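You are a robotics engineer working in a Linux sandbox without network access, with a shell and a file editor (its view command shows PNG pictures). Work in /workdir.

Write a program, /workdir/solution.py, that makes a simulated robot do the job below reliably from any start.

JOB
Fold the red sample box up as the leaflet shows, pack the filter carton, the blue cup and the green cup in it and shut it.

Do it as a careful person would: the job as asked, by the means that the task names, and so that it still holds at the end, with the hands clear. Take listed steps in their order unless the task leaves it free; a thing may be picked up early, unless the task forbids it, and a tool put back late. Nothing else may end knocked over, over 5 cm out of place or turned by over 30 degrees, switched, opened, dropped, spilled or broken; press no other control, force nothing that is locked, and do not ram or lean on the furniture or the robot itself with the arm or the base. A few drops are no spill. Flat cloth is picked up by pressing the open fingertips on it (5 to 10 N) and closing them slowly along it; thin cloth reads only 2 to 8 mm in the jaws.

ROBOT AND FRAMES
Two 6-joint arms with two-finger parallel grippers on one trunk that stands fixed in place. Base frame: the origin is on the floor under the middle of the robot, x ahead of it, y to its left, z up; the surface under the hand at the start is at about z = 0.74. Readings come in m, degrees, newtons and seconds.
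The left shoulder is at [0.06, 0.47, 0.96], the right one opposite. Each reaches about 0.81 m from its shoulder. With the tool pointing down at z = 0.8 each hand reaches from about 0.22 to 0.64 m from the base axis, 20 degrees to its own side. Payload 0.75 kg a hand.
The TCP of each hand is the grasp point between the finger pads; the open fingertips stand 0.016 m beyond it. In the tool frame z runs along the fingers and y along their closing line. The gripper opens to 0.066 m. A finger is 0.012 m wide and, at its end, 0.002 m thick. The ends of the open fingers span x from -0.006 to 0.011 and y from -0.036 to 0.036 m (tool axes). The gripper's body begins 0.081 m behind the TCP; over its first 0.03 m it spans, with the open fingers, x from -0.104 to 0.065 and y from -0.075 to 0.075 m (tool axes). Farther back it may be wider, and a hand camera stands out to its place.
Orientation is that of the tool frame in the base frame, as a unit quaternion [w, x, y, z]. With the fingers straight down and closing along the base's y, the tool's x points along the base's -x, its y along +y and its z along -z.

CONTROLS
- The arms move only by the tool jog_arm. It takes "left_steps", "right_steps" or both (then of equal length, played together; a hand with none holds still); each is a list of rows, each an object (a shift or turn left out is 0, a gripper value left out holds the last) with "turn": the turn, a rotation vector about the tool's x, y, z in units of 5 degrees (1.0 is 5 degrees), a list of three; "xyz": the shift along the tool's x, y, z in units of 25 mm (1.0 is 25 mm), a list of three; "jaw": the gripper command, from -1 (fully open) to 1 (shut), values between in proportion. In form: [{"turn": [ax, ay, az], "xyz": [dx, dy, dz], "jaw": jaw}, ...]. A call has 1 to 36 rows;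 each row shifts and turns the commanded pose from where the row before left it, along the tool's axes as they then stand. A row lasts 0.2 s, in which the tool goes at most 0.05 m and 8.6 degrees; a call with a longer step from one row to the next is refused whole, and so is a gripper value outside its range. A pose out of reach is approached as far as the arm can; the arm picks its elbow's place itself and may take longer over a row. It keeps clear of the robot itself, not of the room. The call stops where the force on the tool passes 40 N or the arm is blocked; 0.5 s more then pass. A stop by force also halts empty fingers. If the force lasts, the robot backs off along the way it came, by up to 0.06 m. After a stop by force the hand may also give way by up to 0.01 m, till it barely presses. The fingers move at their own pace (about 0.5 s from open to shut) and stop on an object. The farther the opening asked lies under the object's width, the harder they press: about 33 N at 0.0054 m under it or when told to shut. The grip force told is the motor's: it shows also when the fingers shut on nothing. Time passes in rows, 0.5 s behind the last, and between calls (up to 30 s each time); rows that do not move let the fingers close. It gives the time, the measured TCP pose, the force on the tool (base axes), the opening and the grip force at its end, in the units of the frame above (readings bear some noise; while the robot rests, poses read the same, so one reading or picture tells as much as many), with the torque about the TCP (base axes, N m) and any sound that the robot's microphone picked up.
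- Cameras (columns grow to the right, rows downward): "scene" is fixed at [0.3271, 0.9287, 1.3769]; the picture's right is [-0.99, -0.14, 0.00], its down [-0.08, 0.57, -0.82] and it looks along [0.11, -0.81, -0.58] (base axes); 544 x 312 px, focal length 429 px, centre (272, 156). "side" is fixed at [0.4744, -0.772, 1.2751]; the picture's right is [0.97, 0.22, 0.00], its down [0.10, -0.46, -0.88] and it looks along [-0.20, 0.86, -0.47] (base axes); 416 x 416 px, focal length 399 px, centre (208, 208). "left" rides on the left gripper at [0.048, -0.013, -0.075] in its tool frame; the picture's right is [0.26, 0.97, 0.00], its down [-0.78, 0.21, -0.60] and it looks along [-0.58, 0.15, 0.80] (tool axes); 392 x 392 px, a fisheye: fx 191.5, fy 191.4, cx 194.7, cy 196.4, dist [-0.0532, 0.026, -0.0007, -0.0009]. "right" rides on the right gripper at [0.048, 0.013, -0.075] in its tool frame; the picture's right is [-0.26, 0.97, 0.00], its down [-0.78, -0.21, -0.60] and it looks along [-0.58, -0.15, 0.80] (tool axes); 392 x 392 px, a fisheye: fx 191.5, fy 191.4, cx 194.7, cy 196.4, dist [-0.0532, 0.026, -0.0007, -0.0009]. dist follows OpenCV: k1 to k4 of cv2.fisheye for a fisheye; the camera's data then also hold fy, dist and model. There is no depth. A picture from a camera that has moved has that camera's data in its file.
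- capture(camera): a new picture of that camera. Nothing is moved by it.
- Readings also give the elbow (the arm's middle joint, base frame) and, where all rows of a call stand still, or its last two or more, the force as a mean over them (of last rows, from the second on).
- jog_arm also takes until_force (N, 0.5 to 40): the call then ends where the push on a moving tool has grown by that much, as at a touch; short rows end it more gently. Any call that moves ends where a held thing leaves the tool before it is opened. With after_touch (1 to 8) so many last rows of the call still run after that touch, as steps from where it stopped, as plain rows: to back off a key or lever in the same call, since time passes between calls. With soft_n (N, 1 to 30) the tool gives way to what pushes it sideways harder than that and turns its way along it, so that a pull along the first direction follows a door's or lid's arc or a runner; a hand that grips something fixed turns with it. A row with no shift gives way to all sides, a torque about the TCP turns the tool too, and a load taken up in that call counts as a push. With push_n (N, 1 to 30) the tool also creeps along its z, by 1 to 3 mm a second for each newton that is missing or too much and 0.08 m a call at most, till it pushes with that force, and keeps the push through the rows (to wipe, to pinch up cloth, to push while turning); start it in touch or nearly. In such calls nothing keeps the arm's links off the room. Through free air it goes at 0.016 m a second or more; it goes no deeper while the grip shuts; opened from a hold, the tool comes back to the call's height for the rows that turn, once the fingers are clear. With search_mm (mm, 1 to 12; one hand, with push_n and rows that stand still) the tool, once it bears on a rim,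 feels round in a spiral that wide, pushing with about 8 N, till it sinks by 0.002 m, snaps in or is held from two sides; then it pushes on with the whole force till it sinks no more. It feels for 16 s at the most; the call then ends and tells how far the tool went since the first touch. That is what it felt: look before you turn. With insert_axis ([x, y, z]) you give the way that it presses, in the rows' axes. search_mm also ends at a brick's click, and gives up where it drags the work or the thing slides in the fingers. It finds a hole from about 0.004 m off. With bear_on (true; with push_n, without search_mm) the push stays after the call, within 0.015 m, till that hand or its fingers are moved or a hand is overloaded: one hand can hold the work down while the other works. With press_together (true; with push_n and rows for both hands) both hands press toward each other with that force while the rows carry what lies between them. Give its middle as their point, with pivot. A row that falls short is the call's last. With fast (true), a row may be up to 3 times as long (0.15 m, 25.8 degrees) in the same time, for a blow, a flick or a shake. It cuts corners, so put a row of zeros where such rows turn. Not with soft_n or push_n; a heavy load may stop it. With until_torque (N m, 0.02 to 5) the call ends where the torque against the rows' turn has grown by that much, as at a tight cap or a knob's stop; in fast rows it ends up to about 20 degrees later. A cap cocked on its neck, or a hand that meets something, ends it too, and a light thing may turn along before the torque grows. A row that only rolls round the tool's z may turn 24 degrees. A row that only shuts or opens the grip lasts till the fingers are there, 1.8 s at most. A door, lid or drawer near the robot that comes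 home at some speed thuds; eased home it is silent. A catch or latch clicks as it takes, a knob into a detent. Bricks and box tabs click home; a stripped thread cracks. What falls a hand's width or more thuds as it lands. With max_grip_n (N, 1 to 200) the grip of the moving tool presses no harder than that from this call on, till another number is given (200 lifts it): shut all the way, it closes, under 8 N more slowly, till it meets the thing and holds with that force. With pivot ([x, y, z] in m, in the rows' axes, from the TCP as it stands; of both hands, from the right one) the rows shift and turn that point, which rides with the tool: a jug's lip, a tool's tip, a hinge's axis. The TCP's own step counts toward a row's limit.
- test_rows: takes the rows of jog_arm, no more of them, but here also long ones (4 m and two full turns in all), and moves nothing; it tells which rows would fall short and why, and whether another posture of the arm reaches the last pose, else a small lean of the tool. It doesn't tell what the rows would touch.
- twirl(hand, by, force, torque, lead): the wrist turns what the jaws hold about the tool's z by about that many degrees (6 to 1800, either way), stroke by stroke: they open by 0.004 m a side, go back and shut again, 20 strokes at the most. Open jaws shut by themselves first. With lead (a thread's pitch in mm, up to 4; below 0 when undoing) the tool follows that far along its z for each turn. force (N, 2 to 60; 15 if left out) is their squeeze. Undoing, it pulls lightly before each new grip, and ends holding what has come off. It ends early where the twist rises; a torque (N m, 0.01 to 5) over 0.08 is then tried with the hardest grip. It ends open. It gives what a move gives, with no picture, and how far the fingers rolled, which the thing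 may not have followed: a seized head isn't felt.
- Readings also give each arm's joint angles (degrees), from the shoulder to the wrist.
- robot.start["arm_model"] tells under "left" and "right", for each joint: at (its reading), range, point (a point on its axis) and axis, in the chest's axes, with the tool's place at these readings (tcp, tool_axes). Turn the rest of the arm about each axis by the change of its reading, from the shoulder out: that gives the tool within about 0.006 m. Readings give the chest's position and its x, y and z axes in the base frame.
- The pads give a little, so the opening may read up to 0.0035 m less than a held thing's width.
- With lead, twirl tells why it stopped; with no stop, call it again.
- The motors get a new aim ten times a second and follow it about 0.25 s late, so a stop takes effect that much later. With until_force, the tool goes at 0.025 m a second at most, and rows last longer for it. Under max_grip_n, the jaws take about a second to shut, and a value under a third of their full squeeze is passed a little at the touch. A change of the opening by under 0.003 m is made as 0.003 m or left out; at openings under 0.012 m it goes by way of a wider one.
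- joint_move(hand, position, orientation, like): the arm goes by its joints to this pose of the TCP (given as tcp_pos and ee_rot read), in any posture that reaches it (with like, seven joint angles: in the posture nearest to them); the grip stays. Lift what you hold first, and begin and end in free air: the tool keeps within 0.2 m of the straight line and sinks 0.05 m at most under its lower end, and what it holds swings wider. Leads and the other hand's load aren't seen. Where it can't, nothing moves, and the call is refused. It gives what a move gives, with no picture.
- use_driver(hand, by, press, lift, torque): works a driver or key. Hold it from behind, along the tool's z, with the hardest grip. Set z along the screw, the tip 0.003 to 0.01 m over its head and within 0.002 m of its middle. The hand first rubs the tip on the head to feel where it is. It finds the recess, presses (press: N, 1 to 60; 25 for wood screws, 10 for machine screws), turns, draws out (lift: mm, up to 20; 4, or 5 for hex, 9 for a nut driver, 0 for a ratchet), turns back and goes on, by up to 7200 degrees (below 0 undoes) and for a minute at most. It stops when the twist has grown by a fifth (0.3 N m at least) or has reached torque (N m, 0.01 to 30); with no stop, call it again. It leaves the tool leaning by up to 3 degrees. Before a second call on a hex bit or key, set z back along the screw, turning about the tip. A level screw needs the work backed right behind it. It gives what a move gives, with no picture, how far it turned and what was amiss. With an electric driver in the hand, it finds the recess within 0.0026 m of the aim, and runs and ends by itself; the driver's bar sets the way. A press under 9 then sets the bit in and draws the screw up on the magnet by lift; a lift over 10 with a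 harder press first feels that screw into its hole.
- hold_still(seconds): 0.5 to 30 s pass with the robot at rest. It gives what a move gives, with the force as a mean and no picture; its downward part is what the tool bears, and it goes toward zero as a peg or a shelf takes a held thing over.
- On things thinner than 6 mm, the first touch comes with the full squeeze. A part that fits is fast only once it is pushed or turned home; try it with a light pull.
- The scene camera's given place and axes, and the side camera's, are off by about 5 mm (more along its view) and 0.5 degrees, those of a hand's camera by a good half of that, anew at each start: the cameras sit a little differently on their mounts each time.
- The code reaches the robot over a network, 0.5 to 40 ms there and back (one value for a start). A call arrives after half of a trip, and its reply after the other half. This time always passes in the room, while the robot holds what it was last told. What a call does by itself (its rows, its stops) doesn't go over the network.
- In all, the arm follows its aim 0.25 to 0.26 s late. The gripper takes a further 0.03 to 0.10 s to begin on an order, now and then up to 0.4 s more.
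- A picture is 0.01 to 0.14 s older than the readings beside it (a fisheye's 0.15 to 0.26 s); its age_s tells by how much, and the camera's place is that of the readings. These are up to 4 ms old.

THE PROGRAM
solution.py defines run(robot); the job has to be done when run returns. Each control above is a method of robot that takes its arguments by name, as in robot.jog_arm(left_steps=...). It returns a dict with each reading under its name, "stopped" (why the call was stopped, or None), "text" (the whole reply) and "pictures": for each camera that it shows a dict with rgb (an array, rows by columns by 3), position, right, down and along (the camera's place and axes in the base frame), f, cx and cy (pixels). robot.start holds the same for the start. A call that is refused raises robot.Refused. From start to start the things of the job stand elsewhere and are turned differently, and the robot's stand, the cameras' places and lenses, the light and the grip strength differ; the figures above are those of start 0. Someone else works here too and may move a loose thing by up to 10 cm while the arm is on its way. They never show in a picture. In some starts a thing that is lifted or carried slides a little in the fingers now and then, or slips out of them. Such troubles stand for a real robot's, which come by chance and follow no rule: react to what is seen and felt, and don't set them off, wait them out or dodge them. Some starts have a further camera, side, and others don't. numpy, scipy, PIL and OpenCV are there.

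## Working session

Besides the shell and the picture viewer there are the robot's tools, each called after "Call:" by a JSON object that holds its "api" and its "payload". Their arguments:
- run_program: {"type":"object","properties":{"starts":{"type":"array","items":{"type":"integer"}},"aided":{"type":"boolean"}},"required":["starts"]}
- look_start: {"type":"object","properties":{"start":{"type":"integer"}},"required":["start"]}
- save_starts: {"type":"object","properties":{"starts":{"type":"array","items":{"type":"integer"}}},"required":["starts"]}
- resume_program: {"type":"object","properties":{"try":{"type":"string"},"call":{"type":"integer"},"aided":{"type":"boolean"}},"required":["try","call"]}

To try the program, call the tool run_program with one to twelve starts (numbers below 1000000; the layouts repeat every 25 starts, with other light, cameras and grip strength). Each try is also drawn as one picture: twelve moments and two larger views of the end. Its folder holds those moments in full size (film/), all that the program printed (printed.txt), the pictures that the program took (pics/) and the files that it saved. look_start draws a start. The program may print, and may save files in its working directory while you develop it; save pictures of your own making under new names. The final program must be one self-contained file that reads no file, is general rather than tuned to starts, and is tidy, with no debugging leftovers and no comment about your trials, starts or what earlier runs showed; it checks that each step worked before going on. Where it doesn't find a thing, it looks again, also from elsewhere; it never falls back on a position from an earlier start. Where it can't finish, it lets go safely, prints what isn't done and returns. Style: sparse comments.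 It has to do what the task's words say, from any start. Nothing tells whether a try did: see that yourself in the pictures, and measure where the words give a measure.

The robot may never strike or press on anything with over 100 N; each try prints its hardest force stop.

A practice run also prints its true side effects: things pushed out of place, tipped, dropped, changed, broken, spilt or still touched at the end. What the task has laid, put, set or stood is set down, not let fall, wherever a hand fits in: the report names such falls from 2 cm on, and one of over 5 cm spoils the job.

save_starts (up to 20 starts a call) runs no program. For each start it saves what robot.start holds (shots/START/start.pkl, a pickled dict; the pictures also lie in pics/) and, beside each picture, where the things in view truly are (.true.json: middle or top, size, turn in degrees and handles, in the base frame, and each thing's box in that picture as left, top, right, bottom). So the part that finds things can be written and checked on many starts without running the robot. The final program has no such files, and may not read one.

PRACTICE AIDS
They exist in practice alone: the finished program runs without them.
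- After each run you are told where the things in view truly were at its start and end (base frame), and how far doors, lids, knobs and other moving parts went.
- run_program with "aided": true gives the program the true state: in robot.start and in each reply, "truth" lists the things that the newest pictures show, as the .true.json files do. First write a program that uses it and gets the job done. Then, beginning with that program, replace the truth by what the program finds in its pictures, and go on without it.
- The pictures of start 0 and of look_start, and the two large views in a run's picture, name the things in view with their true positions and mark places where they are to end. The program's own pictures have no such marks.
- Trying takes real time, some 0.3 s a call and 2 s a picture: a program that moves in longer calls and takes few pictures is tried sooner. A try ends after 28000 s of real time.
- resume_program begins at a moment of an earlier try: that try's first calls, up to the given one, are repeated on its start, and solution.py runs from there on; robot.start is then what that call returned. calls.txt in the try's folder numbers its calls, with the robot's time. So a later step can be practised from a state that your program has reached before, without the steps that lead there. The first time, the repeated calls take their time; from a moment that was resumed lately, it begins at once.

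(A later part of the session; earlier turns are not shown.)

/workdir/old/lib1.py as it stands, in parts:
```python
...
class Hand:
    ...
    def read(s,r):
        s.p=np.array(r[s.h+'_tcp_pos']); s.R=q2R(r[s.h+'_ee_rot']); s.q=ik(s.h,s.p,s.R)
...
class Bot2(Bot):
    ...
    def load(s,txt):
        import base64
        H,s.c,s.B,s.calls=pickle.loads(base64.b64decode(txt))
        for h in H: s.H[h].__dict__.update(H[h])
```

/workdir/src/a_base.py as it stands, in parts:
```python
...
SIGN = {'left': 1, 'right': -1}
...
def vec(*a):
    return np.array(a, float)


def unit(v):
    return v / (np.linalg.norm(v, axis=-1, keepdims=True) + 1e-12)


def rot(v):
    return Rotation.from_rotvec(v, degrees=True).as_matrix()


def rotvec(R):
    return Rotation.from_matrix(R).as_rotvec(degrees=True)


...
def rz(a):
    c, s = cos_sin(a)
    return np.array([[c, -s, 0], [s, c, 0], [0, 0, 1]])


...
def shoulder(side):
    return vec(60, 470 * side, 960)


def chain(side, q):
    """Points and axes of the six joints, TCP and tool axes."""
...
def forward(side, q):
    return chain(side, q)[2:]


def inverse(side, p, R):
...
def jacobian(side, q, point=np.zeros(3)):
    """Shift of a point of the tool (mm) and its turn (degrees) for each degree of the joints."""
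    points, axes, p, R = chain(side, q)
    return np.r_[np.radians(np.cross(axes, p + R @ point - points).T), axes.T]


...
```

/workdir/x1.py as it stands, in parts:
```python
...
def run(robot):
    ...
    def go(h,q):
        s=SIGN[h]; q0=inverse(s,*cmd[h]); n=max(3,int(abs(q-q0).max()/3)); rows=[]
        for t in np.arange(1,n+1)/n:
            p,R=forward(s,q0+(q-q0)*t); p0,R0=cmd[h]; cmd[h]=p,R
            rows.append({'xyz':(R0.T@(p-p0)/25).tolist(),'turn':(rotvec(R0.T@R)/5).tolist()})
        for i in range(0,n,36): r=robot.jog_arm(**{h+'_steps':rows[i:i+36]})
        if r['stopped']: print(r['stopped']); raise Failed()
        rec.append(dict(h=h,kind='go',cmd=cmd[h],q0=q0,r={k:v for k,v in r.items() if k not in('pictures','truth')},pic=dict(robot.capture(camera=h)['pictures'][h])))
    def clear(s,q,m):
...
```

```bash
cd /workdir; cat > t9.py <<'E'
import pickle,time
exec(open('src/a_base.py').read()+open('src/b_box.py').read())
np.set_printoptions(suppress=True,precision=2,linewidth=200)
out=pickle.load(open('v/cal.pkl','rb'))
def grav(s,q):
    o,ax,p,R=chain(s,q); M=[(0.8,(o[1]+o[2])/2,1),(0.75,(o[2]+o[3])/2,2),(0.75,o[3]+R@[-10,0,90],5)]
    return np.array([sum(np.cross(x-o[j],[0,0,-9.8e-3*m])@ax[j] for m,x,k in M if j<=k) for j in range(6)])
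for k,D in out.items():
    s=SIGN[k[1]]; pm,Rm=forward(s,D[0]['q']); pg,Rg=forward(s,D[0]['qc']); A=Rm@Rg.T
    for hyp in (0,1):
        qc=np.array([inverse(s,pm+A@(forward(s,d['qc'])[0]-pg),A@forward(s,d['qc'])[1]) if hyp else d['qc'] for d in D[1:]])
        e=np.array([d['q'] for d in D[1:]])-qc; dr=np.array([np.clip((d['qc']-d['q0'])/2,-1,1) for d in D[1:]]); g=np.array([grav(s,d['q']) for d in D[1:]])
        F=[np.linalg.lstsq(np.c_[dr[:,j],np.ones(len(e)),g[:,j]],e[:,j],rcond=None)[0] for j in range(6)]; F=np.array(F)
        print(k,hyp,'band',-F[:,0],'mid',F[:,1],'g',F[:,2],'res',(e-dr*F[:,0]-F[:,1]-g*F[:,2]).std(0))
print(g.mean(0),g.std(0))
for k,D in out.items():
    s=SIGN[k[1]]; D=[d for d in D if 'cp' in d]
    for d in D:
        d['g']=grav(s,d['q']); d['dr']=np.clip((d['qc']-d['q0'])/2,-1,1)
        C=np.linalg.inv(d['H']+np.eye(6)*1e-6)+np.diag(vec(.5,.5,.5,.15,.15,.15)**2); d['W']=np.linalg.cholesky(np.linalg.inv(C)).T
    def res(x,mode,raw=False):
        o=[]
        for d in D:
            dq=x[:6].copy()
            if 'g' in mode: dq+=x[18:24]*d['g']
            if 'b' in mode: dq+=x[24:30]*np.tanh(d['g']/0.03)
            if 'd' in mode: dq+=x[30:36]*d['dr']
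            if 's' in mode: dq+=x[36:42]*np.radians(d['q'])
            if 'c' in mode: dq+=x[42:48]*np.cos(np.radians(d['q']))+x[48:54]*np.sin(np.radians(d['q']))
            p,Rt=forward(s,d['q']+dq)
            if 'B' in mode: Rb=rot(x[15:18]); p=Rb@(p-shoulder(s))+shoulder(s)+x[12:15]; Rt=Rb@Rt
            elif 'P' in mode: Rb=rz(x[17]); p=Rb@(p-shoulder(s))+shoulder(s)+x[12:15]*[1,1,0]; Rt=Rb@Rt
            e=np.r_[p+Rt@(d['mount'][0]+x[6:9])-d['cp'],rotvec(Rt@rot(x[9:12])@d['mount'][1]@d['cR'].T)]
            o.append(e if raw else d['W']@e)
        return np.array(o) if raw else np.r_[np.ravel(o),x[:6]/3,x[6:9]/3,x[9:12]/.3,x[12:15]/10,x[15:18]/1,x[18:]/1]
    for mode in ('P','B','Pg','Pgb','Pgd','Pgs','Pgc','Bgbd'):
        r=least_squares(res,np.zeros(54),args=(mode,),loss='soft_l1',max_nfev=15); x=r.x; e=res(x,mode,True)
        print(k,mode.ljust(4),round(r.cost),'mad',np.median(abs(e),0)*1.48,'dq',x[:6],'mnt',x[6:9].round(1),'base',x[12:18].round(1),*sum([[m,x[a:a+6]] for m,a in (('g',18),('b',24),('d',30),('s',36)) if m in mode],[]))
E
time python3 t9.py
```

```text
(2, 'left') 0 band [0.05 0.84 0.47 0.17 0.19 0.15] mid [-0.06 -0.02 -0.13  0.01 -0.18 -0.05] g [0.   0.14 0.24 0.74 1.05 5.71] res [0.16 0.21 0.26 0.21 0.27 0.29]
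(2, 'left') 1 band [0.03 0.84 0.46 0.16 0.25 0.1 ] mid [-0.27 -0.92 -0.47  0.78 -0.36 -0.46] g [ 0.    0.13  0.37 -1.66  0.58 -5.31] res [0.18 0.26 0.26 0.34 0.29 0.46]
(2, 'right') 0 band [0.12 0.86 0.49 0.18 0.33 0.23] mid [-0.04  0.01 -0.82 -0.04  0.14  0.  ] g [ 0.    0.16  0.38  1.6   0.27 -2.19] res [0.12 0.16 0.27 0.21 0.25 0.3 ]
(2, 'right') 1 band [0.11 0.85 0.45 0.2  0.31 0.17] mid [ 0.22 -1.23 -0.8  -0.54 -0.01  0.3 ] g [ 0.    0.19  0.32 -0.42  0.12 -0.97] res [0.14 0.15 0.28 0.25 0.28 0.28]
(11, 'left') 0 band [0.13 0.92 0.43 0.29 0.25 0.24] mid [-0.04 -0.46 -0.08 -0.02  0.09 -0.07] g [0.   0.23 0.09 1.28 0.9  1.38] res [0.14 0.16 0.22 0.23 0.22 0.3 ]
(11, 'left') 1 band [0.1  0.92 0.39 0.36 0.28 0.26] mid [-0.11 -1.39 -0.18  0.55  0.11 -0.28] g [ 0.    0.22  0.07 -0.83  0.4  -4.97] res [0.15 0.16 0.22 0.38 0.25 0.42]
(11, 'right') 0 band [0.08 0.87 0.42 0.22 0.25 0.15] mid [-0.02  0.14 -1.22  0.07 -0.4  -0.11] g [0.   0.13 0.68 0.03 0.14 0.09] res [0.11 0.19 0.24 0.23 0.28 0.33]
(11, 'right') 1 band [0.02 0.87 0.43 0.26 0.27 0.  ] mid [ 0.03 -1.05 -1.63 -0.65 -0.67 -0.01] g [ 0.    0.1   0.91 -2.47 -0.31 -1.12] res [0.12 0.21 0.28 0.34 0.29 0.55]
[ 0.    6.46  2.98 -0.04  0.11 -0.  ] [0.   1.01 0.23 0.13 0.09 0.01]
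(2, 'left') P    625 mad [2.69 2.89 2.17 0.48 0.34 0.79] dq [-0.12  0.05 -0.46 -1.47 -0.28  2.45] mnt [ 0.7 -0.3  0.4] base [ 3.2  3.8  0.   0.   0.  -0. ]
(2, 'left') B    601 mad [2.65 3.11 1.53 0.49 0.48 0.7 ] dq [ 0.18 -0.08 -1.04 -0.95  0.44  2.68] mnt [ 1.1 -0.3 -3.2] base [ 0.4  1.8 -7.1 -0.4  0.6  0. ]
(2, 'left') Pg   580 mad [3.37 2.65 2.12 0.51 0.27 0.72] dq [-0.08 -0.58 -2.48 -1.42 -0.34  2.55] mnt [ 0.3 -0.1  2.8] base [ 3.8  1.7 -0.  -0.   0.  -0. ] g [ 0.   -0.01  0.85  3.47  1.06 -0.92]
(2, 'left') Pgb  568 mad [3.49 2.8  1.98 0.46 0.28 0.65] dq [-0.15 -0.63 -2.64 -1.54 -0.81  2.48] mnt [ 0.1 -0.3  3.1] base [ 4.7  2.1 -0.  -0.  -0.  -0. ] g [-0.   -0.01  1.03  0.89  0.63 -0.18] b [-0.   -0.07 -0.23  0.4   0.51 -0.22]
(2, 'left') Pgd  419 mad [3.81 1.87 2.4  0.3  0.34 0.7 ] dq [-0.18  0.65 -2.87 -1.38 -0.49  2.32] mnt [-0.5  0.2  1. ] base [ 1.9  4.1 -0.  -0.   0.  -0. ] g [-0.   -0.11  0.82  1.71  0.68 -0.8 ] d [-0.41 -0.26 -0.47 -0.53 -0.38 -0.63]
(2, 'left') Pgs  490 mad [2.49 2.31 1.84 0.41 0.25 0.93] dq [-2.07  0.89 -2.06 -1.39  0.77  2.48] mnt [ 1.1  0.4 -2.2] base [ 0.8  5.3 -0.   0.  -0.  -0.2] g [ 0.    0.08  0.68 -0.97 -1.23  0.6 ] s [-2.22 -1.46 -0.81 -1.58 -1.14  0.01]
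(2, 'left') Pgc  473 mad [2.47 2.76 1.9  0.45 0.24 0.83] dq [ 1.36  0.5  -3.43 -3.6   0.28  2.88] mnt [ 1.3  0.3 -3.1] base [ 0.3  5.8  0.  -0.   0.   0.1] g [-0.   -0.01  0.8  -0.26 -0.74  0.29]
(2, 'left') Bgbd 395 mad [3.55 2.35 1.39 0.28 0.27 0.65] dq [ 0.1   0.74 -1.38 -1.02 -0.53  2.27] mnt [-0.2  0.4  0.7] base [-0.   0.9 -1.5 -1.2 -0.1  0.1] g [-0.   -0.11  0.81  0.22  0.35 -0.02] b [-0.    0.54 -1.05  0.32  0.03 -0.17] d [-0.36 -0.26 -0.47 -0.46 -0.34 -0.57]
(2, 'right') P    450 mad [3.58 2.24 1.93 0.31 0.31 0.61] dq [-1.1  -0.41  0.51  3.91 -0.15 -3.82] mnt [ 1.   0.2 -0.5] base [ 2.2 -2.5 -0.   0.   0.  -0.1]
(2, 'right') B    435 mad [3.57 2.51 1.39 0.3  0.38 0.59] dq [-1.25 -0.73  0.53  3.51 -0.12 -3.82] mnt [ 0.7  0.  -0.5] base [ 1.  -1.4 -0.9  0.1  0.5 -0.1]
(2, 'right') Pg   422 mad [3.38 1.98 1.5  0.38 0.32 0.49] dq [-1.04 -0.8  -0.99  3.96 -0.4  -3.72] mnt [1.  0.2 0.5] base [ 4.  -1.5 -0.  -0.   0.  -0.1] g [ 0.   -0.01  0.68  1.39  1.49 -8.97]
(2, 'right') Pgb  406 mad [3.37 1.74 1.56 0.35 0.41 0.51] dq [-1.05 -0.75 -0.86  3.94 -0.4  -3.69] mnt [0.9 0.2 0.7] base [ 3.9 -1.4 -0.   0.   0.  -0.1] g [ 0.   -0.01  0.67  2.    1.81  0.02] b [ 0.   -0.08 -0.09 -0.12 -0.02 -0.85]
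(2, 'right') Pgd  273 mad [2.7  1.5  1.73 0.23 0.2  0.35] dq [-0.76  0.8  -2.52  3.91 -0.22 -3.41] mnt [ 0.5  0.6 -1.5] base [ 2.3 -7.1 -0.  -0.  -0.  -0.1] g [ 0.   -0.11  0.79  0.13  0.72 -0.46] d [-0.33 -0.17 -0.29 -0.36 -0.3  -0.56]
(2, 'right') Pgs  325 mad [1.23 2.13 1.43 0.3  0.3  0.42] dq [ 0.36  2.6   0.51  4.11  0.78 -3.98] mnt [ 2.2  0.6 -3.6] base [ 0.1 -4.4  0.  -0.  -0.   0. ] g [ 0.   -0.34  0.43  0.4  -0.08 -0.73] s [-1.96  0.08 -1.29 -0.72 -1.19 -0.32]
(2, 'right') Pgc  326 mad [1.29 2.24 1.35 0.33 0.26 0.48] dq [-1.07  2.09 -1.36  4.3  -1.07 -3.82] mnt [ 2.2  0.6 -3.5] base [ 0.8 -3.9 -0.  -0.   0.  -0.1] g [-0.   -0.44  0.61 -0.   -0.3  -1.2 ]
(2, 'right') Bgbd 258 mad [2.79 1.66 1.41 0.27 0.21 0.31] dq [-0.94  0.28 -1.88  3.5  -0.3  -3.46] mnt [ 0.5  0.8 -1. ] base [ 0.4 -6.1  0.5  0.   0.6 -0.1] g [ 0.   -0.09  0.6   0.29  0.6  -0.03] b [-0.    0.03 -0.18 -0.16  0.1  -0.23] d [-0.34 -0.16 -0.3  -0.37 -0.28 -0.51]
(11, 'left') P    598 mad [3.08 1.91 2.36 0.5  0.58 1.09] dq [ 0.18 -0.42  0.44 -2.06  0.32  0.43] mnt [ 0.   4.6 -2.7] base [6.3 2.8 0.  0.  0.  0. ]
(11, 'left') B    586 mad [2.58 1.9  1.86 0.44 0.61 0.94] dq [ 0.31 -1.8   0.54 -1.86  0.64  0.53] mnt [ 0.2  4.5 -3.5] base [ 6.   0.9 -3.   0.7  0.9  0. ]
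(11, 'left') Pg   569 mad [2.65 1.96 2.14 0.48 0.72 0.93] dq [ 0.15 -1.28  0.34 -2.05  0.35  0.39] mnt [-0.1  4.4 -0.7] base [ 7.4  1.6  0.   0.  -0.   0. ] g [0.   0.05 0.16 2.61 0.92 0.23]
(11, 'left') Pgb  558 mad [2.95 1.72 2.27 0.37 0.61 0.88] dq [ 0.18 -1.05  0.34 -1.94  0.36 -0.12] mnt [ 0.1  4.9 -1. ] base [ 7.1  1.4  0.  -0.   0.   0. ] g [0.   0.04 0.15 4.85 0.97 0.08] b [ 0.   -0.12  0.04 -0.52 -0.09 -0.13]
(11, 'left') Pgd  389 mad [1.8  2.11 2.1  0.49 0.4  0.6 ] dq [ 0.21 -0.32 -0.57 -2.12  0.12  0.5 ] mnt [ 0.2  4.6 -2.2] base [ 5.3  4.  -0.   0.   0.   0. ] g [ 0.   -0.    0.22  1.33  1.29  0.5 ] d [-0.33 -0.19 -0.3  -0.63 -0.28 -0.79]
(11, 'left') Pgs  532 mad [2.52 2.13 1.91 0.4  0.66 0.95] dq [-1.22  2.14 -0.14 -2.08  0.8   0.42] mnt [ 0.3  4.9 -5.5] base [ 5.1  5.7 -0.   0.  -0.  -0.2] g [ 0.   -0.3   0.25  3.47 -0.11  1.51] s [-1.68  0.53 -0.67  0.45 -0.66 -0.27]
(11, 'left') Pgc  518 mad [2.51 2.03 1.88 0.36 0.66 0.82] dq [-0.18  0.73  1.63 -0.8  -0.25  0.84] mnt [ 0.1  4.4 -4.8] base [ 5.9  4.1  0.  -0.   0.  -0. ] g [-0.   -0.2   0.15  3.84  0.02  0.38]
(11, 'left') Bgbd 379 mad [1.92 2.16 1.68 0.42 0.38 0.62] dq [ 0.34 -1.2  -0.27 -1.96  0.26  0.6 ] mnt [ 0.1  4.5 -2.6] base [ 4.7  3.  -1.3  0.5  0.6  0. ] g [0.   0.01 0.15 2.95 1.47 0.02] b [-0.   -0.12 -0.03 -0.4  -0.08  0.02] d [-0.33 -0.19 -0.3  -0.55 -0.31 -0.8 ]
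(11, 'right') P    300 mad [3.17 2.11 1.22 0.28 0.19 0.35] dq [ 0.58 -0.26  0.3  -2.15  2.66  5.14] mnt [-3.6  0.5  1.2] base [ 8.3  0.6 -0.   0.   0.   0.1]
(11, 'right') B    281 mad [2.84 1.96 1.17 0.26 0.19 0.34] dq [ 0.52 -1.52  0.38 -2.29  3.04  5.14] mnt [-3.7  0.6 -2.2] base [ 8.6  2.1 -6.4 -0.5  0.7  0.1]
(11, 'right') Pg   277 mad [2.66 1.67 1.12 0.35 0.18 0.34] dq [ 0.75  0.24 -1.31 -2.15  2.51  5.37] mnt [-3.6  0.5  0.8] base [10.   0.4  0.  -0.   0.   0.1] g [-0.   -0.09  0.63  1.37  0.41 -5.03]
(11, 'right') Pgb  263 mad [2.33 1.62 1.18 0.32 0.24 0.3 ] dq [ 0.65  0.41 -1.3  -2.15  2.57  5.26] mnt [-3.5  0.5  0.8] base [ 9.4  0.1 -0.   0.  -0.   0.1] g [-0.   -0.11  0.63  2.52  0.76 -0.03] b [ 0.    0.03 -0.19 -0.23 -0.08 -0.57]
(11, 'right') Pgd  193 mad [2.25 1.07 1.34 0.25 0.2  0.28] dq [ 0.8   1.14 -2.1  -2.18  2.6   5.42] mnt [-3.5  0.3 -0.8] base [ 8.1 -2.8  0.   0.   0.   0.1] g [ 0.   -0.12  0.58  0.47  0.23 -0.71] d [-0.24 -0.16 -0.23 -0.21 -0.16 -0.24]
(11, 'right') Pgs  231 mad [2.04 1.67 1.15 0.31 0.2  0.31] dq [ 1.57  2.1  -0.47 -2.1   3.24  5.12] mnt [-2.9  0.3 -1.1] base [ 7.3 -1.3  0.  -0.   0.   0.2] g [ 0.   -0.28  0.5   0.76  0.07 -0.15] s [-1.17  0.03 -0.76 -0.41 -0.79 -0.26]
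(11, 'right') Pgc  228 mad [1.94 1.56 1.16 0.34 0.18 0.3 ] dq [-0.45  1.64 -2.1  -2.13  2.3   5.33] mnt [-2.9  0.2 -1.3] base [ 7.7 -1.1  0.  -0.  -0.  -0. ] g [-0.   -0.36  0.58  0.35 -0.24 -0.27]
(11, 'right') Bgbd 176 mad [1.95 1.16 1.33 0.23 0.15 0.27] dq [ 0.7  -0.55 -1.62 -2.42  2.87  5.39] mnt [-3.4  0.5 -2.8] base [ 8.3 -0.9 -4.5 -0.6  0.8  0.1] g [ 0.   -0.07  0.55  0.61  0.22 -0.01] b [-0.   -0.06 -0.16 -0.21 -0.05 -0.18] d [-0.23 -0.15 -0.22 -0.17 -0.15 -0.21]
real	1m34.215s
user	2m9.197s
sys	0m0.110s
```

```bash
cd /workdir; cat > t9.py <<'E'
import pickle,time,sys
exec(open('src/a_base.py').read()+open('src/b_box.py').read())
np.set_printoptions(suppress=True,precision=2,linewidth=220)
out=pickle.load(open('v/cal.pkl','rb'))
def grav(s,q):
    o,ax,p,R=chain(s,q); M=[(0.8,(o[1]+o[2])/2,1),(0.75,(o[2]+o[3])/2,2),(0.75,o[3]+R@[-10,0,90],5)]
    return np.array([sum(np.cross(x-o[j],[0,0,-9.8e-3*m])@ax[j] for m,x,k in M if j<=k) for j in range(6)])
def feats(s,d,q):
    J=jacobian(s,q,d['mount'][0]); o,ax,p,R=chain(s,q); pc=p+R@d['mount'][0]; Z3=np.zeros((3,3)); qq=np.radians(d['q'])
    turn=lambda a,o:np.r_[np.radians(np.cross(a,pc-o)),a]
    F=dict(o=(J,3),m=(np.block([[R,Z3],[Z3,R*.1]]),3),P=(np.eye(6)[:,:3],10),B=(np.array([turn(a,o[0]) for a in (X,Y)]).T,1),
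      g=(J*d['g'],.7),b=(J*np.tanh(d['g']/.03),.5),d=(J*d['dr'],.5),s=(J*qq,2),c=(np.c_[J*np.cos(qq),J*np.sin(qq)],1),C=(np.c_[J*np.cos(2*qq),J*np.sin(2*qq)],.5),
      L=(np.r_[np.array([unit(o[2]-o[1]),unit(o[3]-o[2]),ax[1]]).T,Z3],3),A=(np.array([turn(np.cross(ax[1],Z),o[0]),turn(unit(o[2]-o[1]),o[2]),turn(np.cross(ax[3],ax[2]),o[2]),turn(np.cross(ax[3],ax[4]),o[3]),turn(np.cross(ax[5],ax[4]),o[3])]).T,.5))
    e=np.r_[d['cp']-pc,rotvec(d['cR']@(R@d['mount'][1]).T)]
    return F,e+J@(q-d['q'])
def fit(D,mode):
    A=np.array([np.hstack([d['F'][m][0]*d['F'][m][1] for m in mode]) for d in D]); e=np.array([d['e'] for d in D]); W=np.array([d['W'] for d in D]); w=np.ones(len(D))
    for _ in range(4):
        WA=(W@A*w[:,None,None]).reshape(-1,A.shape[2]); We=(np.einsum('nij,nj->ni',W,e)*w[:,None]).ravel(); H=WA.T@WA+np.eye(A.shape[2]); x=np.linalg.solve(H,WA.T@We)
        r=e-A@x; n=np.linalg.norm(np.einsum('nij,nj->ni',W,r),axis=1); w=1/np.sqrt(1+(n/(2*np.median(n)))**4)
    k=0; P={}
    for m in mode: F,sg=D[0]['F'][m]; P[m]=x[k:k+F.shape[1]]*sg; k+=F.shape[1]
    return P,r,np.median(n)
for k,D in out.items():
    s=SIGN[k[1]]
    for a,d in zip(D,D[1:]): d['dr']=np.clip((d['q']-a['q'])/1,-1,1)
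    D=[d for d in D if 'cp' in d]
    for d in D:
        d['g']=grav(s,d['q'])
        C=np.linalg.inv(d['H']+np.eye(6)*1e-6)+np.diag(vec(.5,.5,.5,.15,.15,.15)**2); d['W']=np.linalg.cholesky(np.linalg.inv(C)).T; d['F'],d['e']=feats(s,d,d['q'])
    P,_,_=fit(D,'omP')
    for d in D: d['F'],d['e']=feats(s,d,d['q']+P['o'])
    for mode in sys.argv[1:]:
        P,r,n=fit(D,'omP'+mode); print(k,mode.ljust(5),round(n,1),np.median(abs(r),0)*1.48,*sum([[m,P[m]] for m in mode if mode==sys.argv[-1]],[]))
E
time python3 t9.py d ds dc dC dg dL dA dB dgb dsg dcg dcC dsLAB dsgB
```

```text
(2, 'left') d     7.6 [4.07 2.04 1.85 0.34 0.36 0.69]
(2, 'left') ds    6.5 [2.24 2.85 1.92 0.31 0.28 0.68]
(2, 'left') dc    6.3 [2.23 2.61 1.98 0.29 0.28 0.65]
(2, 'left') dC    6.3 [2.02 2.41 1.94 0.3  0.29 0.6 ]
(2, 'left') dg    7.2 [4.06 1.97 2.27 0.34 0.36 0.68]
(2, 'left') dL    6.6 [2.24 2.69 2.24 0.38 0.38 0.67]
(2, 'left') dA    7.3 [3.88 2.23 1.83 0.34 0.4  0.65]
(2, 'left') dB    7.6 [3.91 2.27 1.69 0.38 0.4  0.64]
(2, 'left') dgb   6.9 [4.19 2.13 2.13 0.38 0.33 0.65]
(2, 'left') dsg   6.5 [2.29 2.79 1.9  0.3  0.31 0.7 ]
(2, 'left') dcg   6.3 [2.17 2.3  1.81 0.23 0.3  0.66]
(2, 'left') dcC   6.3 [2.03 2.48 1.93 0.27 0.29 0.63]
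(2, 'left') dsLAB 5.8 [2.01 2.15 1.46 0.26 0.26 0.66]
(2, 'left') dsgB  6.0 [2.35 2.38 1.22 0.3  0.32 0.64] d [-0.23 -0.29 -0.45 -0.39 -0.31 -0.65] s [-1.98 -2.94 -0.73 -0.7  -0.75  0.1 ] g [ 0.    0.44  0.2   0.84 -0.63  0.66] B [-0.77  0.35]
(2, 'right') d     5.5 [3.2  1.81 1.77 0.21 0.29 0.33]
(2, 'right') ds    4.9 [1.8  1.55 1.54 0.31 0.22 0.39]
(2, 'right') dc    4.7 [1.87 1.42 1.42 0.32 0.23 0.32]
(2, 'right') dC    4.8 [2.01 1.52 1.41 0.3  0.24 0.32]
(2, 'right') dg    5.2 [2.83 1.65 1.48 0.26 0.25 0.37]
(2, 'right') dL    4.8 [1.48 1.68 1.44 0.24 0.27 0.34]
(2, 'right') dA    5.5 [2.5  1.97 1.75 0.25 0.28 0.36]
(2, 'right') dB    5.5 [2.91 1.56 1.28 0.26 0.31 0.32]
(2, 'right') dgb   5.1 [2.83 1.76 1.5  0.25 0.27 0.34]
(2, 'right') dsg   4.6 [1.66 1.57 1.63 0.31 0.23 0.38]
(2, 'right') dcg   4.7 [1.66 1.54 1.48 0.31 0.26 0.33]
(2, 'right') dcC   4.6 [1.91 1.61 1.55 0.32 0.29 0.29]
(2, 'right') dsLAB 4.1 [1.26 1.62 1.24 0.27 0.22 0.39]
(2, 'right') dsgB  4.7 [1.63 1.51 1.14 0.34 0.23 0.39] d [-0.23 -0.13 -0.23 -0.24 -0.2  -0.42] s [-1.09  0.59 -0.82 -0.58 -0.45 -0.1 ] g [ 0.   -0.38  0.48 -1.04  0.77 -0.55] B [0.02 0.58]
(11, 'left') d     6.2 [1.92 2.17 1.96 0.58 0.41 0.57]
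(11, 'left') ds    6.4 [2.09 2.11 1.84 0.54 0.37 0.57]
(11, 'left') dc    6.4 [2.23 2.24 1.69 0.47 0.38 0.5 ]
(11, 'left') dC    6.4 [2.27 2.25 1.73 0.48 0.36 0.51]
(11, 'left') dg    6.8 [1.74 2.31 1.94 0.54 0.39 0.62]
(11, 'left') dL    6.3 [2.14 2.28 1.79 0.63 0.42 0.61]
(11, 'left') dA    6.3 [1.95 2.17 1.94 0.55 0.42 0.57]
(11, 'left') dB    6.2 [1.79 2.23 1.89 0.53 0.38 0.6 ]
(11, 'left') dgb   6.4 [1.72 2.31 1.91 0.48 0.42 0.67]
(11, 'left') dsg   6.5 [2.02 2.21 1.84 0.52 0.43 0.58]
(11, 'left') dcg   6.1 [2.23 2.3  1.76 0.46 0.38 0.5 ]
(11, 'left') dcC   6.0 [2.26 2.2  1.43 0.45 0.37 0.53]
(11, 'left') dsLAB 6.2 [2.02 2.14 1.63 0.5  0.4  0.46]
(11, 'left') dsgB  6.4 [1.96 2.2  1.82 0.52 0.42 0.57] d [-0.34 -0.17 -0.17 -0.57 -0.09 -0.72] s [-0.87 -0.43 -0.44  0.24 -1.2  -0.04] g [ 0.   -0.04  0.42  1.36 -0.47  0.29] B [0.21 0.4 ]
(11, 'right') d     4.0 [2.43 1.01 1.1  0.29 0.21 0.33]
(11, 'right') ds    3.8 [1.92 1.47 1.23 0.28 0.23 0.26]
(11, 'right') dc    3.9 [1.92 1.52 1.25 0.29 0.2  0.23]
(11, 'right') dC    3.7 [2.   1.46 1.19 0.26 0.19 0.26]
(11, 'right') dg    4.0 [2.07 1.03 1.32 0.28 0.22 0.31]
(11, 'right') dL    3.7 [1.62 1.29 1.54 0.31 0.21 0.29]
(11, 'right') dA    4.0 [2.15 1.29 1.1  0.27 0.21 0.31]
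(11, 'right') dB    4.1 [2.34 1.06 1.17 0.21 0.17 0.31]
(11, 'right') dgb   4.0 [1.89 1.03 1.31 0.23 0.24 0.25]
(11, 'right') dsg   3.9 [1.91 1.5  1.28 0.27 0.2  0.26]
(11, 'right') dcg   3.8 [1.85 1.45 1.17 0.26 0.21 0.24]
(11, 'right') dcC   3.8 [1.93 1.51 1.27 0.29 0.2  0.25]
(11, 'right') dsLAB 3.3 [1.33 1.38 1.38 0.27 0.16 0.22]
(11, 'right') dsgB  3.9 [1.77 1.49 1.31 0.26 0.16 0.27] d [-0.2  -0.12 -0.17 -0.14 -0.14 -0.24] s [-0.39 -0.13 -0.84 -0.54 -0.54 -0.08] g [ 0.   -0.16  0.26 -0.87  0.07 -0.03] B [-0.39  0.64]
real	0m0.868s
user	0m1.106s
sys	0m0.118s
```

```bash
cd /workdir; python3 -c "import matplotlib; print(matplotlib.__version__)"; cat >> t9.py <<'E'
def plot(series,out='v/a.png',w=300,h=170):
    ims=[]
    for x,y,c,lab in series:
        im=np.full((h,w,3),255,np.uint8); 
        for v in (-1,0,1): cv2.line(im,(0,int(h/2-v*h/5)),(w,int(h/2-v*h/5)),(200,200,200))
        for a,b,cc in zip(x,y,c): cv2.circle(im,(int(10+(w-20)*(a-min(x))/np.ptp(x)),int(h/2-b*h/5)),3,(0,0,255) if cc>.9 else (255,0,0) if cc<-.9 else (0,160,0),-1)
        cv2.putText(im,f'{lab} {min(x):.0f}..{max(x):.0f}',(2,12),0,.4,(0,0,0)); im[:,-1]=0; im[-1]=0; ims.append(im)
    cv2.imwrite(out,np.vstack([np.hstack(ims[i:i+6]) for i in range(0,len(ims),6)]))
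S=[]
for k,D in out.items():
    D=[d for d in D if 'cp' in d]; P,r,n=fit(D,'omPLBd'); dq=np.array([np.linalg.solve(d['F']['o'][0],e)+P['d']*d['dr'] for d,e in zip(D,r)])
    print(np.median([np.sqrt(np.diag(np.linalg.inv(d['H']))) for d in D],0),P['L'],P['P'],P['B'])
    for j in range(6): S.append(([d['q'][j] for d in D],dq[:,j],[d['dr'][j] for d in D],f'{k} j{j+1}'))
plot(S)
E
python3 t9.py
```

```text
[0.49 0.56 0.42 0.12 0.07 0.06] [-5.45 -9.36  4.56] [  6.32 -10.56 -12.44] [0.09 0.75]
[0.48 0.46 0.41 0.11 0.07 0.06] [-5.63 -6.38 -1.96] [ 6.    1.9  -2.89] [-0.2   0.69]
[0.53 0.51 0.49 0.13 0.07 0.07] [-1.72 -8.59 -1.28] [10.5  -1.42 -7.7 ] [0.89 0.88]
[0.45 0.43 0.44 0.11 0.07 0.06] [-5.07 -4.83 -1.86] [11.92  5.84 -5.86] [-0.62  0.78]Traceback (most recent call last):
  File "<string>", line 1, in <module>
    import matplotlib; print(matplotlib.__version__)
    ^^^^^^^^^^^^^^^^^
ModuleNotFoundError: No module named 'matplotlib'
```

View /workdir/v/a.png

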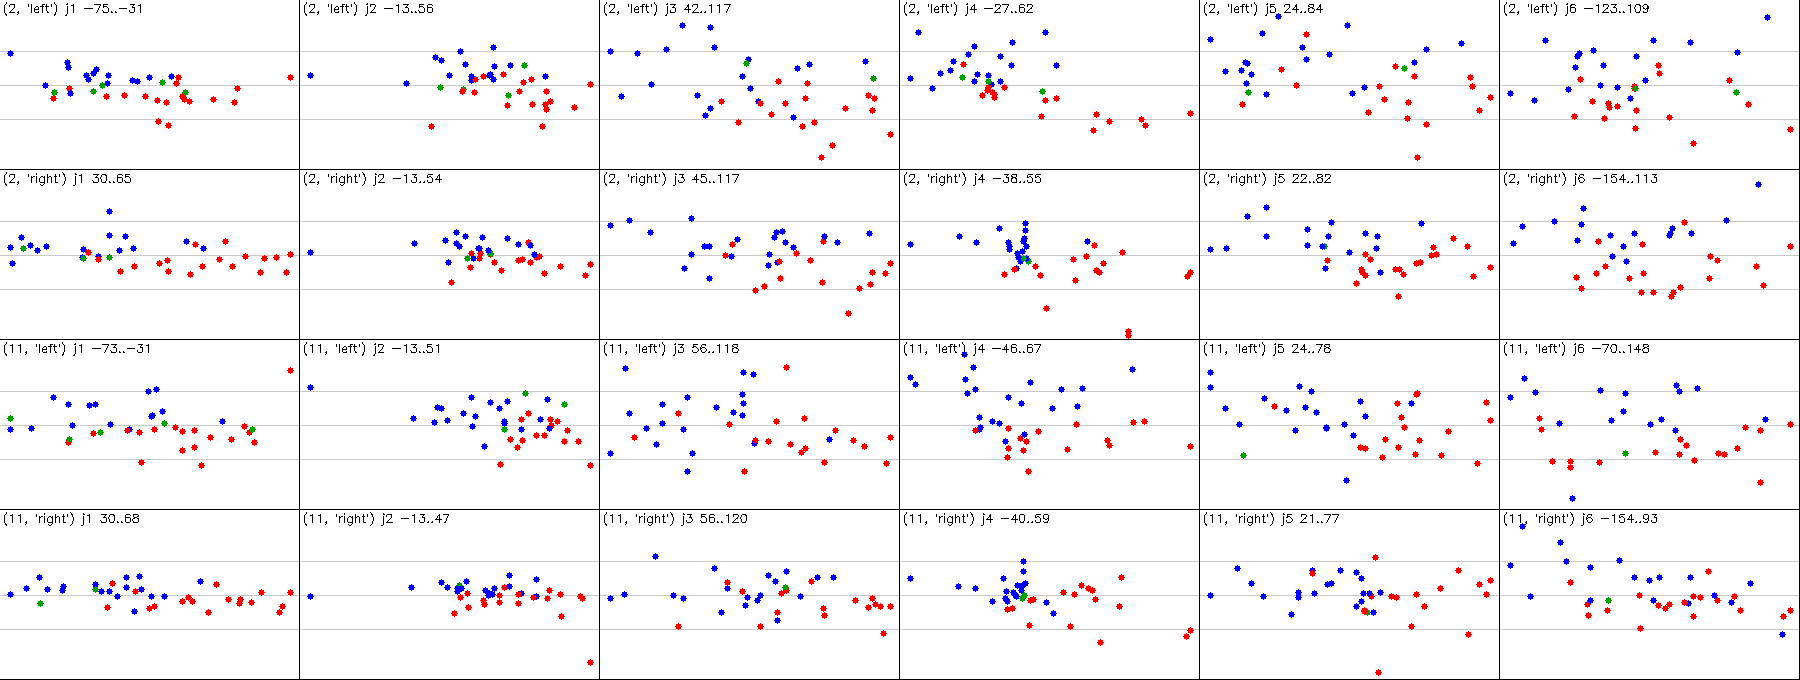

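```bash
cd /workdir; python3 - <<'E'
s=open('t9.py').read()
s=s.replace("g=(J*d['g'],.7),","g=(J*d['g'],.7),v=((J@((d['qc']-d['q0'])/max(3,int(abs(d['qc']-d['q0']).max()/3))))[:,None],1),V=(J*((d['qc']-d['q0'])/max(3,int(abs(d['qc']-d['q0']).max()/3))),1),")
s=s[:s.index('def plot')]
open('t9.py','w').write(s)
E
python3 t9.py v V Vd Vs Vg VL VB VgB Vdsg | cut -c1-250
```

```text
(2, 'left') v     4.5 [2.2  1.57 1.73 0.3  0.2  0.34]
(2, 'left') V     4.3 [1.96 1.81 1.72 0.3  0.2  0.24]
(2, 'left') Vd    4.3 [2.03 1.81 1.53 0.29 0.2  0.24]
(2, 'left') Vs    4.2 [1.52 1.9  1.53 0.28 0.23 0.29]
(2, 'left') Vg    4.2 [2.   1.7  1.58 0.31 0.21 0.25]
(2, 'left') VL    4.4 [1.96 1.56 1.71 0.25 0.16 0.27]
(2, 'left') VB    3.8 [1.6  1.74 1.06 0.3  0.18 0.24]
(2, 'left') VgB   3.8 [1.46 1.7  1.01 0.29 0.2  0.21]
(2, 'left') Vdsg  4.1 [1.72 1.94 1.41 0.29 0.25 0.26] V [-0.35 -0.39 -0.31 -0.39 -0.41 -0.3 ] d [-0.07 -0.01 -0.14 -0.04 -0.03 -0.06] s [-0.82  0.82  0.07 -0.03  0.3  -0.04] g [ 0.   -0.19  0.29 -0.08 -0.37 -0.08]
(2, 'right') v     3.4 [2.05 0.92 1.16 0.2  0.28 0.24]
(2, 'right') V     3.3 [1.6  0.95 1.13 0.24 0.25 0.2 ]
(2, 'right') Vd    3.3 [1.61 1.05 1.09 0.21 0.22 0.19]
(2, 'right') Vs    2.9 [1.21 1.11 1.13 0.2  0.26 0.21]
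(2, 'right') Vg    3.3 [1.48 0.92 1.19 0.26 0.25 0.2 ]
(2, 'right') VL    2.9 [1.03 0.93 1.11 0.19 0.25 0.18]
(2, 'right') VB    3.1 [1.61 0.99 1.02 0.23 0.28 0.2 ]
(2, 'right') VgB   3.1 [1.37 0.88 1.03 0.2  0.24 0.23]
(2, 'right') Vdsg  2.7 [1.07 1.07 0.9  0.21 0.22 0.2 ] V [-0.39 -0.3  -0.25 -0.26 -0.28 -0.24] d [ 0.04  0.   -0.08 -0.03 -0.07  0.03] s [-0.72  1.71 -0.28  0.18 -0.06  0.02] g [ 0.   -0.47  0.29 -0.37 -0.22 -0.37]
(11, 'left') v     4.2 [1.53 1.03 1.09 0.34 0.2  0.5 ]
(11, 'left') V     3.6 [1.6  1.07 1.07 0.33 0.16 0.32]
(11, 'left') Vd    3.5 [1.5  1.2  0.96 0.34 0.18 0.31]
(11, 'left') Vs    3.6 [1.33 0.88 0.95 0.3  0.17 0.32]
(11, 'left') Vg    3.7 [1.52 1.06 1.11 0.3  0.18 0.32]
(11, 'left') VL    3.4 [1.44 0.98 1.2  0.32 0.14 0.33]
(11, 'left') VB    3.5 [1.51 1.08 1.21 0.33 0.17 0.34]
(11, 'left') VgB   3.4 [1.57 1.11 1.26 0.31 0.16 0.33]
(11, 'left') Vdsg  3.3 [1.27 1.04 0.89 0.29 0.18 0.32] V [-0.44 -0.37 -0.35 -0.38 -0.43 -0.26] d [-0.06 -0.02 -0.05 -0.04  0.08 -0.13] s [-0.4   0.56  0.    0.02 -0.   -0.02] g [ 0.   -0.17  0.18 -0.26 -0.59 -0.01]
(11, 'right') v     3.4 [2.07 1.03 1.29 0.25 0.17 0.27]
(11, 'right') V     3.1 [1.77 1.1  1.13 0.24 0.15 0.16]
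(11, 'right') Vd    3.3 [1.66 1.09 1.16 0.24 0.16 0.22]
(11, 'right') Vs    3.0 [1.56 1.28 1.12 0.23 0.15 0.17]
(11, 'right') Vg    3.2 [1.73 1.15 1.08 0.21 0.15 0.17]
(11, 'right') VL    3.0 [1.41 1.11 1.19 0.2  0.17 0.18]
(11, 'right') VB    3.2 [1.88 1.11 1.08 0.18 0.16 0.17]
(11, 'right') VgB   3.0 [1.67 1.15 1.11 0.19 0.15 0.16]
(11, 'right') Vdsg  3.1 [1.45 1.15 1.2  0.2  0.17 0.17] V [-0.19 -0.15 -0.15 -0.18 -0.18 -0.13] d [-0.08 -0.02 -0.04  0.01 -0.05  0.02] s [ 0.01  0.75 -0.64  0.04 -0.32 -0.01] g [ 0.   -0.29  0.22  0.08 -0.45  0.11]
```

```bash
cd /workdir
sed -i "s/        rec.append(dict(h=h,kind='go',/        r0=r; r=robot.hold_still(seconds=0.6)\n        rec.append(dict(h=h,kind='go',r0={k:v for k,v in r0.items() if k not in('pictures','truth')},/" x1.py; cat src/a_base.py x1.py > solution.py
```

```text
(no output)
```

Call:
{"api": "run_program", "payload": {"starts": [2,11], "aided": true}}

```text
start 2: the program ran to its end; ended at 339 s after 230 calls; force stops 0; side effects: none; picture: runs/016_start2/film.png
truly, at the start (base frame, m): red sample box middle [0.388, -0.023, 0.741], turned -85.0 degrees; filter carton middle [0.5, 0.246, 0.755], turned 0.0 degrees; red sample box inside top [0.39, -0.023, 0.743], turned -85.0 degrees; blue cup middle [0.348, -0.228, 0.756], turned -110.0 degrees; green cup middle [0.498, -0.216, 0.754], turned 70.0 degrees; red sample box right side middle [0.399, -0.139, 0.741], turned to 0.0 degrees (shut 90.0, open 0.0); red sample box left side middle [0.378, 0.093, 0.741], turned to 0.0 degrees (shut 90.0, open 0.0); red sample box right back ear middle [0.486, -0.131, 0.741], turned to 0.0 degrees (shut 90.0, open 0.0); red sample box left front ear middle [0.289, 0.085, 0.741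], turned to -0.0 degrees (shut 90.0, open 0.0); red sample box right front ear middle [0.309, -0.146, 0.741], turned to -0.0 degrees (shut 90.0, open 0.0); red sample box front wall middle [0.3, -0.031, 0.741], turned to -0.0 degrees (shut 90.0, open 0.0); red sample box left back ear middle [0.466, 0.1, 0.741], turned to 0.0 degrees (shut 90.0, open 0.0); red sample box wall top middle [0.272, -0.033, 0.741], turned to -0.0 degrees (shut 90.0, open 0.0); red sample box right lid wing middle [0.572, -0.112, 0.741], turned to 0.0 degrees (shut 90.0, open 0.0); red sample box inner wall middle [0.245, -0.035, 0.741], turned to -0.0 degrees (shut 90.0, open 0.0); red sample box back wall middle [0.477, -0.015, 0.741], turned to -0.0 degrees (shut 90.0, open 0.0)
truly, at the end (base frame, m): red sample box middle [0.388, -0.023, 0.741], turned -85.0 degrees; filter carton middle [0.5, 0.246, 0.755], turned 0.0 degrees; red sample box inside top [0.39, -0.023, 0.743], turned -85.0 degrees; blue cup middle [0.348, -0.228, 0.756], turned -110.0 degrees; green cup middle [0.498, -0.216, 0.754], turned 70.0 degrees; red sample box right front ear middle [0.309, -0.146, 0.741], turned to -0.0 degrees (shut 90.0, open 0.0); red sample box right side middle [0.399, -0.139, 0.741], turned to 0.0 degrees (shut 90.0, open 0.0); red sample box left front ear middle [0.289, 0.085, 0.741], turned to -0.0 degrees (shut 90.0, open 0.0); red sample box left side middle [0.378, 0.093, 0.741], turned to 0.0 degrees (shut 90.0, open 0.0); red sample box right back ear middle [0.486, -0.131, 0.741], turned to 0.0 degrees (shut 90.0, open 0.0); red sample box left back ear middle [0.466, 0.1, 0.741], turned to 0.0 degrees (shut 90.0, open 0.0); red sample box wall top middle [0.272, -0.033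, 0.741], turned to -0.0 degrees (shut 90.0, open 0.0); red sample box inner wall middle [0.245, -0.035, 0.741], turned to -0.0 degrees (shut 90.0, open 0.0); red sample box front wall middle [0.3, -0.031, 0.741], turned to -0.0 degrees (shut 90.0, open 0.0); red sample box right lid wing middle [0.572, -0.112, 0.741], turned to 0.0 degrees (shut 90.0, open 0.0); red sample box left lid wing middle [0.554, 0.097, 0.741], turned to 0.0 degrees (shut 90.0, open 0.0)
truly, parts that move: red sample box right side turns from 90 (shut) to 0 (open) degrees: 0 at the start, 0 to 0 on the way, 0 at the end; red sample box left side turns from 90 (shut) to 0 (open) degrees: 0 at the start, 0 to 0 on the way, 0 at the end; red sample box right back ear turns from 90 (shut) to 0 (open) degrees: 0 at the start, 0 to 0 on the way, 0 at the end; red sample box left front ear turns from 90 (shut) to 0 (open) degrees: -0 at the start, -0 to -0 on the way, -0 at the end; red sample box right front ear turns from 90 (shut) to 0 (open) degrees: -0 at the start, -0 to -0 on the way, -0 at the end; red sample box front wall turns from 90 (shut) to 0 (open) degrees: -0 at the start, -0 to -0 on the way, -0 at the end; red sample box left back ear turns from 90 (shut) to 0 (open) degrees: 0 at the start, 0 to 0 on the way, 0 at the end; red sample box wall top turns from 90 (shut) to 0 (open) degrees: -0 at the start, -0 to -0 on the way, -0 at the end

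start 11: the program ran to its end; ended at 344 s after 230 calls; force stops 0; side effects: none; picture: runs/016_start11/film.png
truly, at the start (base frame, m): red sample box middle [0.35, -0.018, 0.741], turned -94.0 degrees; filter carton middle [0.524, 0.239, 0.755], turned -31.0 degrees; red sample box inside top [0.351, -0.018, 0.743], turned -94.0 degrees; blue cup middle [0.42, -0.37, 0.756], turned -25.0 degrees; green cup middle [0.538, -0.252, 0.754], turned 62.0 degrees; red sample box right side middle [0.342, -0.134, 0.741], turned to 0.0 degrees (shut 90.0, open 0.0); red sample box right back ear middle [0.43, -0.14, 0.741], turned to 0.0 degrees (shut 90.0, open 0.0); red sample box right front ear middle [0.253, -0.128, 0.741], turned to -0.0 degrees (shut 90.0, open 0.0); red sample box left front ear middle [0.267, 0.103, 0.741], turned to -0.0 degrees (shut 90.0, open 0.0); red sample box left side middle [0.357, 0.098, 0.741], turned to 0.0 degrees (shut 90.0, open 0.0); red sample box front wall middle [0.261, -0.013, 0.741], turned to -0.0 degrees (shut 90.0, open 0.0); red sample box wall top middle [0.233, -0.011, 0.741], turned to -0.0 degrees (shut 90.0, open 0.0); red sample box inner wall middle [0.206, -0.009, 0.741], turned to -0.0 degrees (shut 90.0, open 0.0); red sample box right lid wing middle [0.518, -0.134, 0.741], turned to 0.0 degrees (shut 90.0, open 0.0); red sample box left back ear middle [0.445, 0.092, 0.741], turned to 0.0 degrees (shut 90.0, open 0.0); red sample box back wall middle [0.438, -0.024, 0.741], turned to -0.0 degrees (shut 90.0, open 0.0)
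truly, at the end (base frame, m): red sample box middle [0.35, -0.018, 0.741], turned -94.0 degrees; filter carton middle [0.524, 0.239, 0.755], turned -31.0 degrees; red sample box inside top [0.351, -0.018, 0.743], turned -94.0 degrees; blue cup middle [0.42, -0.37, 0.756], turned -25.0 degrees; green cup middle [0.538, -0.252, 0.754], turned 62.0 degrees; red sample box right side middle [0.342, -0.134, 0.741], turned to 0.0 degrees (shut 90.0, open 0.0); red sample box right front ear middle [0.253, -0.128, 0.741], turned to -0.0 degrees (shut 90.0, open 0.0); red sample box left front ear middle [0.267, 0.103, 0.741], turned to -0.0 degrees (shut 90.0, open 0.0); red sample box right back ear middle [0.43, -0.14, 0.741], turned to 0.0 degrees (shut 90.0, open 0.0); red sample box left side middle [0.357, 0.098, 0.741], turned to 0.0 degrees (shut 90.0, open 0.0); red sample box left back ear middle [0.445, 0.092, 0.741], turned to 0.0 degrees (shut 90.0, open 0.0); red sample box right lid wing middle [0.518, -0.134, 0.741], turned to 0.0 degrees (shut 90.0, open 0.0); red sample box front wall middle [0.261, -0.013, 0.741], turned to -0.0 degrees (shut 90.0, open 0.0); red sample box wall top middle [0.233, -0.011, 0.741], turned to -0.0 degrees (shut 90.0, open 0.0); red sample box back wall middle [0.438, -0.024, 0.741], turned to -0.0 degrees (shut 90.0, open 0.0); red sample box inner wall middle [0.206, -0.009, 0.741], turned to -0.0 degrees (shut 90.0, open 0.0)
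truly, parts that move: red sample box right side turns from 90 (shut) to 0 (open) degrees: 0 at the start, 0 to 0 on the way, 0 at the end; red sample box right back ear turns from 90 (shut) to 0 (open) degrees: 0 at the start, 0 to 0 on the way, 0 at the end; red sample box right front ear turns from 90 (shut) to 0 (open) degrees: -0 at the start, -0 to -0 on the way, -0 at the end; red sample box left front ear turns from 90 (shut) to 0 (open) degrees: -0 at the start, -0 to -0 on the way, -0 at the end; red sample box left side turns from 90 (shut) to 0 (open) degrees: 0 at the start, 0 to 0 on the way, 0 at the end; red sample box front wall turns from 90 (shut) to 0 (open) degrees: -0 at the start, -0 to -0 on the way, -0 at the end; red sample box wall top turns from 90 (shut) to 0 (open) degrees: -0 at the start, -0 to -0 on the way, -0 at the end; red sample box inner wall turns from 90 (shut) to 0 (open) degrees: -0 at the start, -0 to -0 on the way, -0 at the end
```

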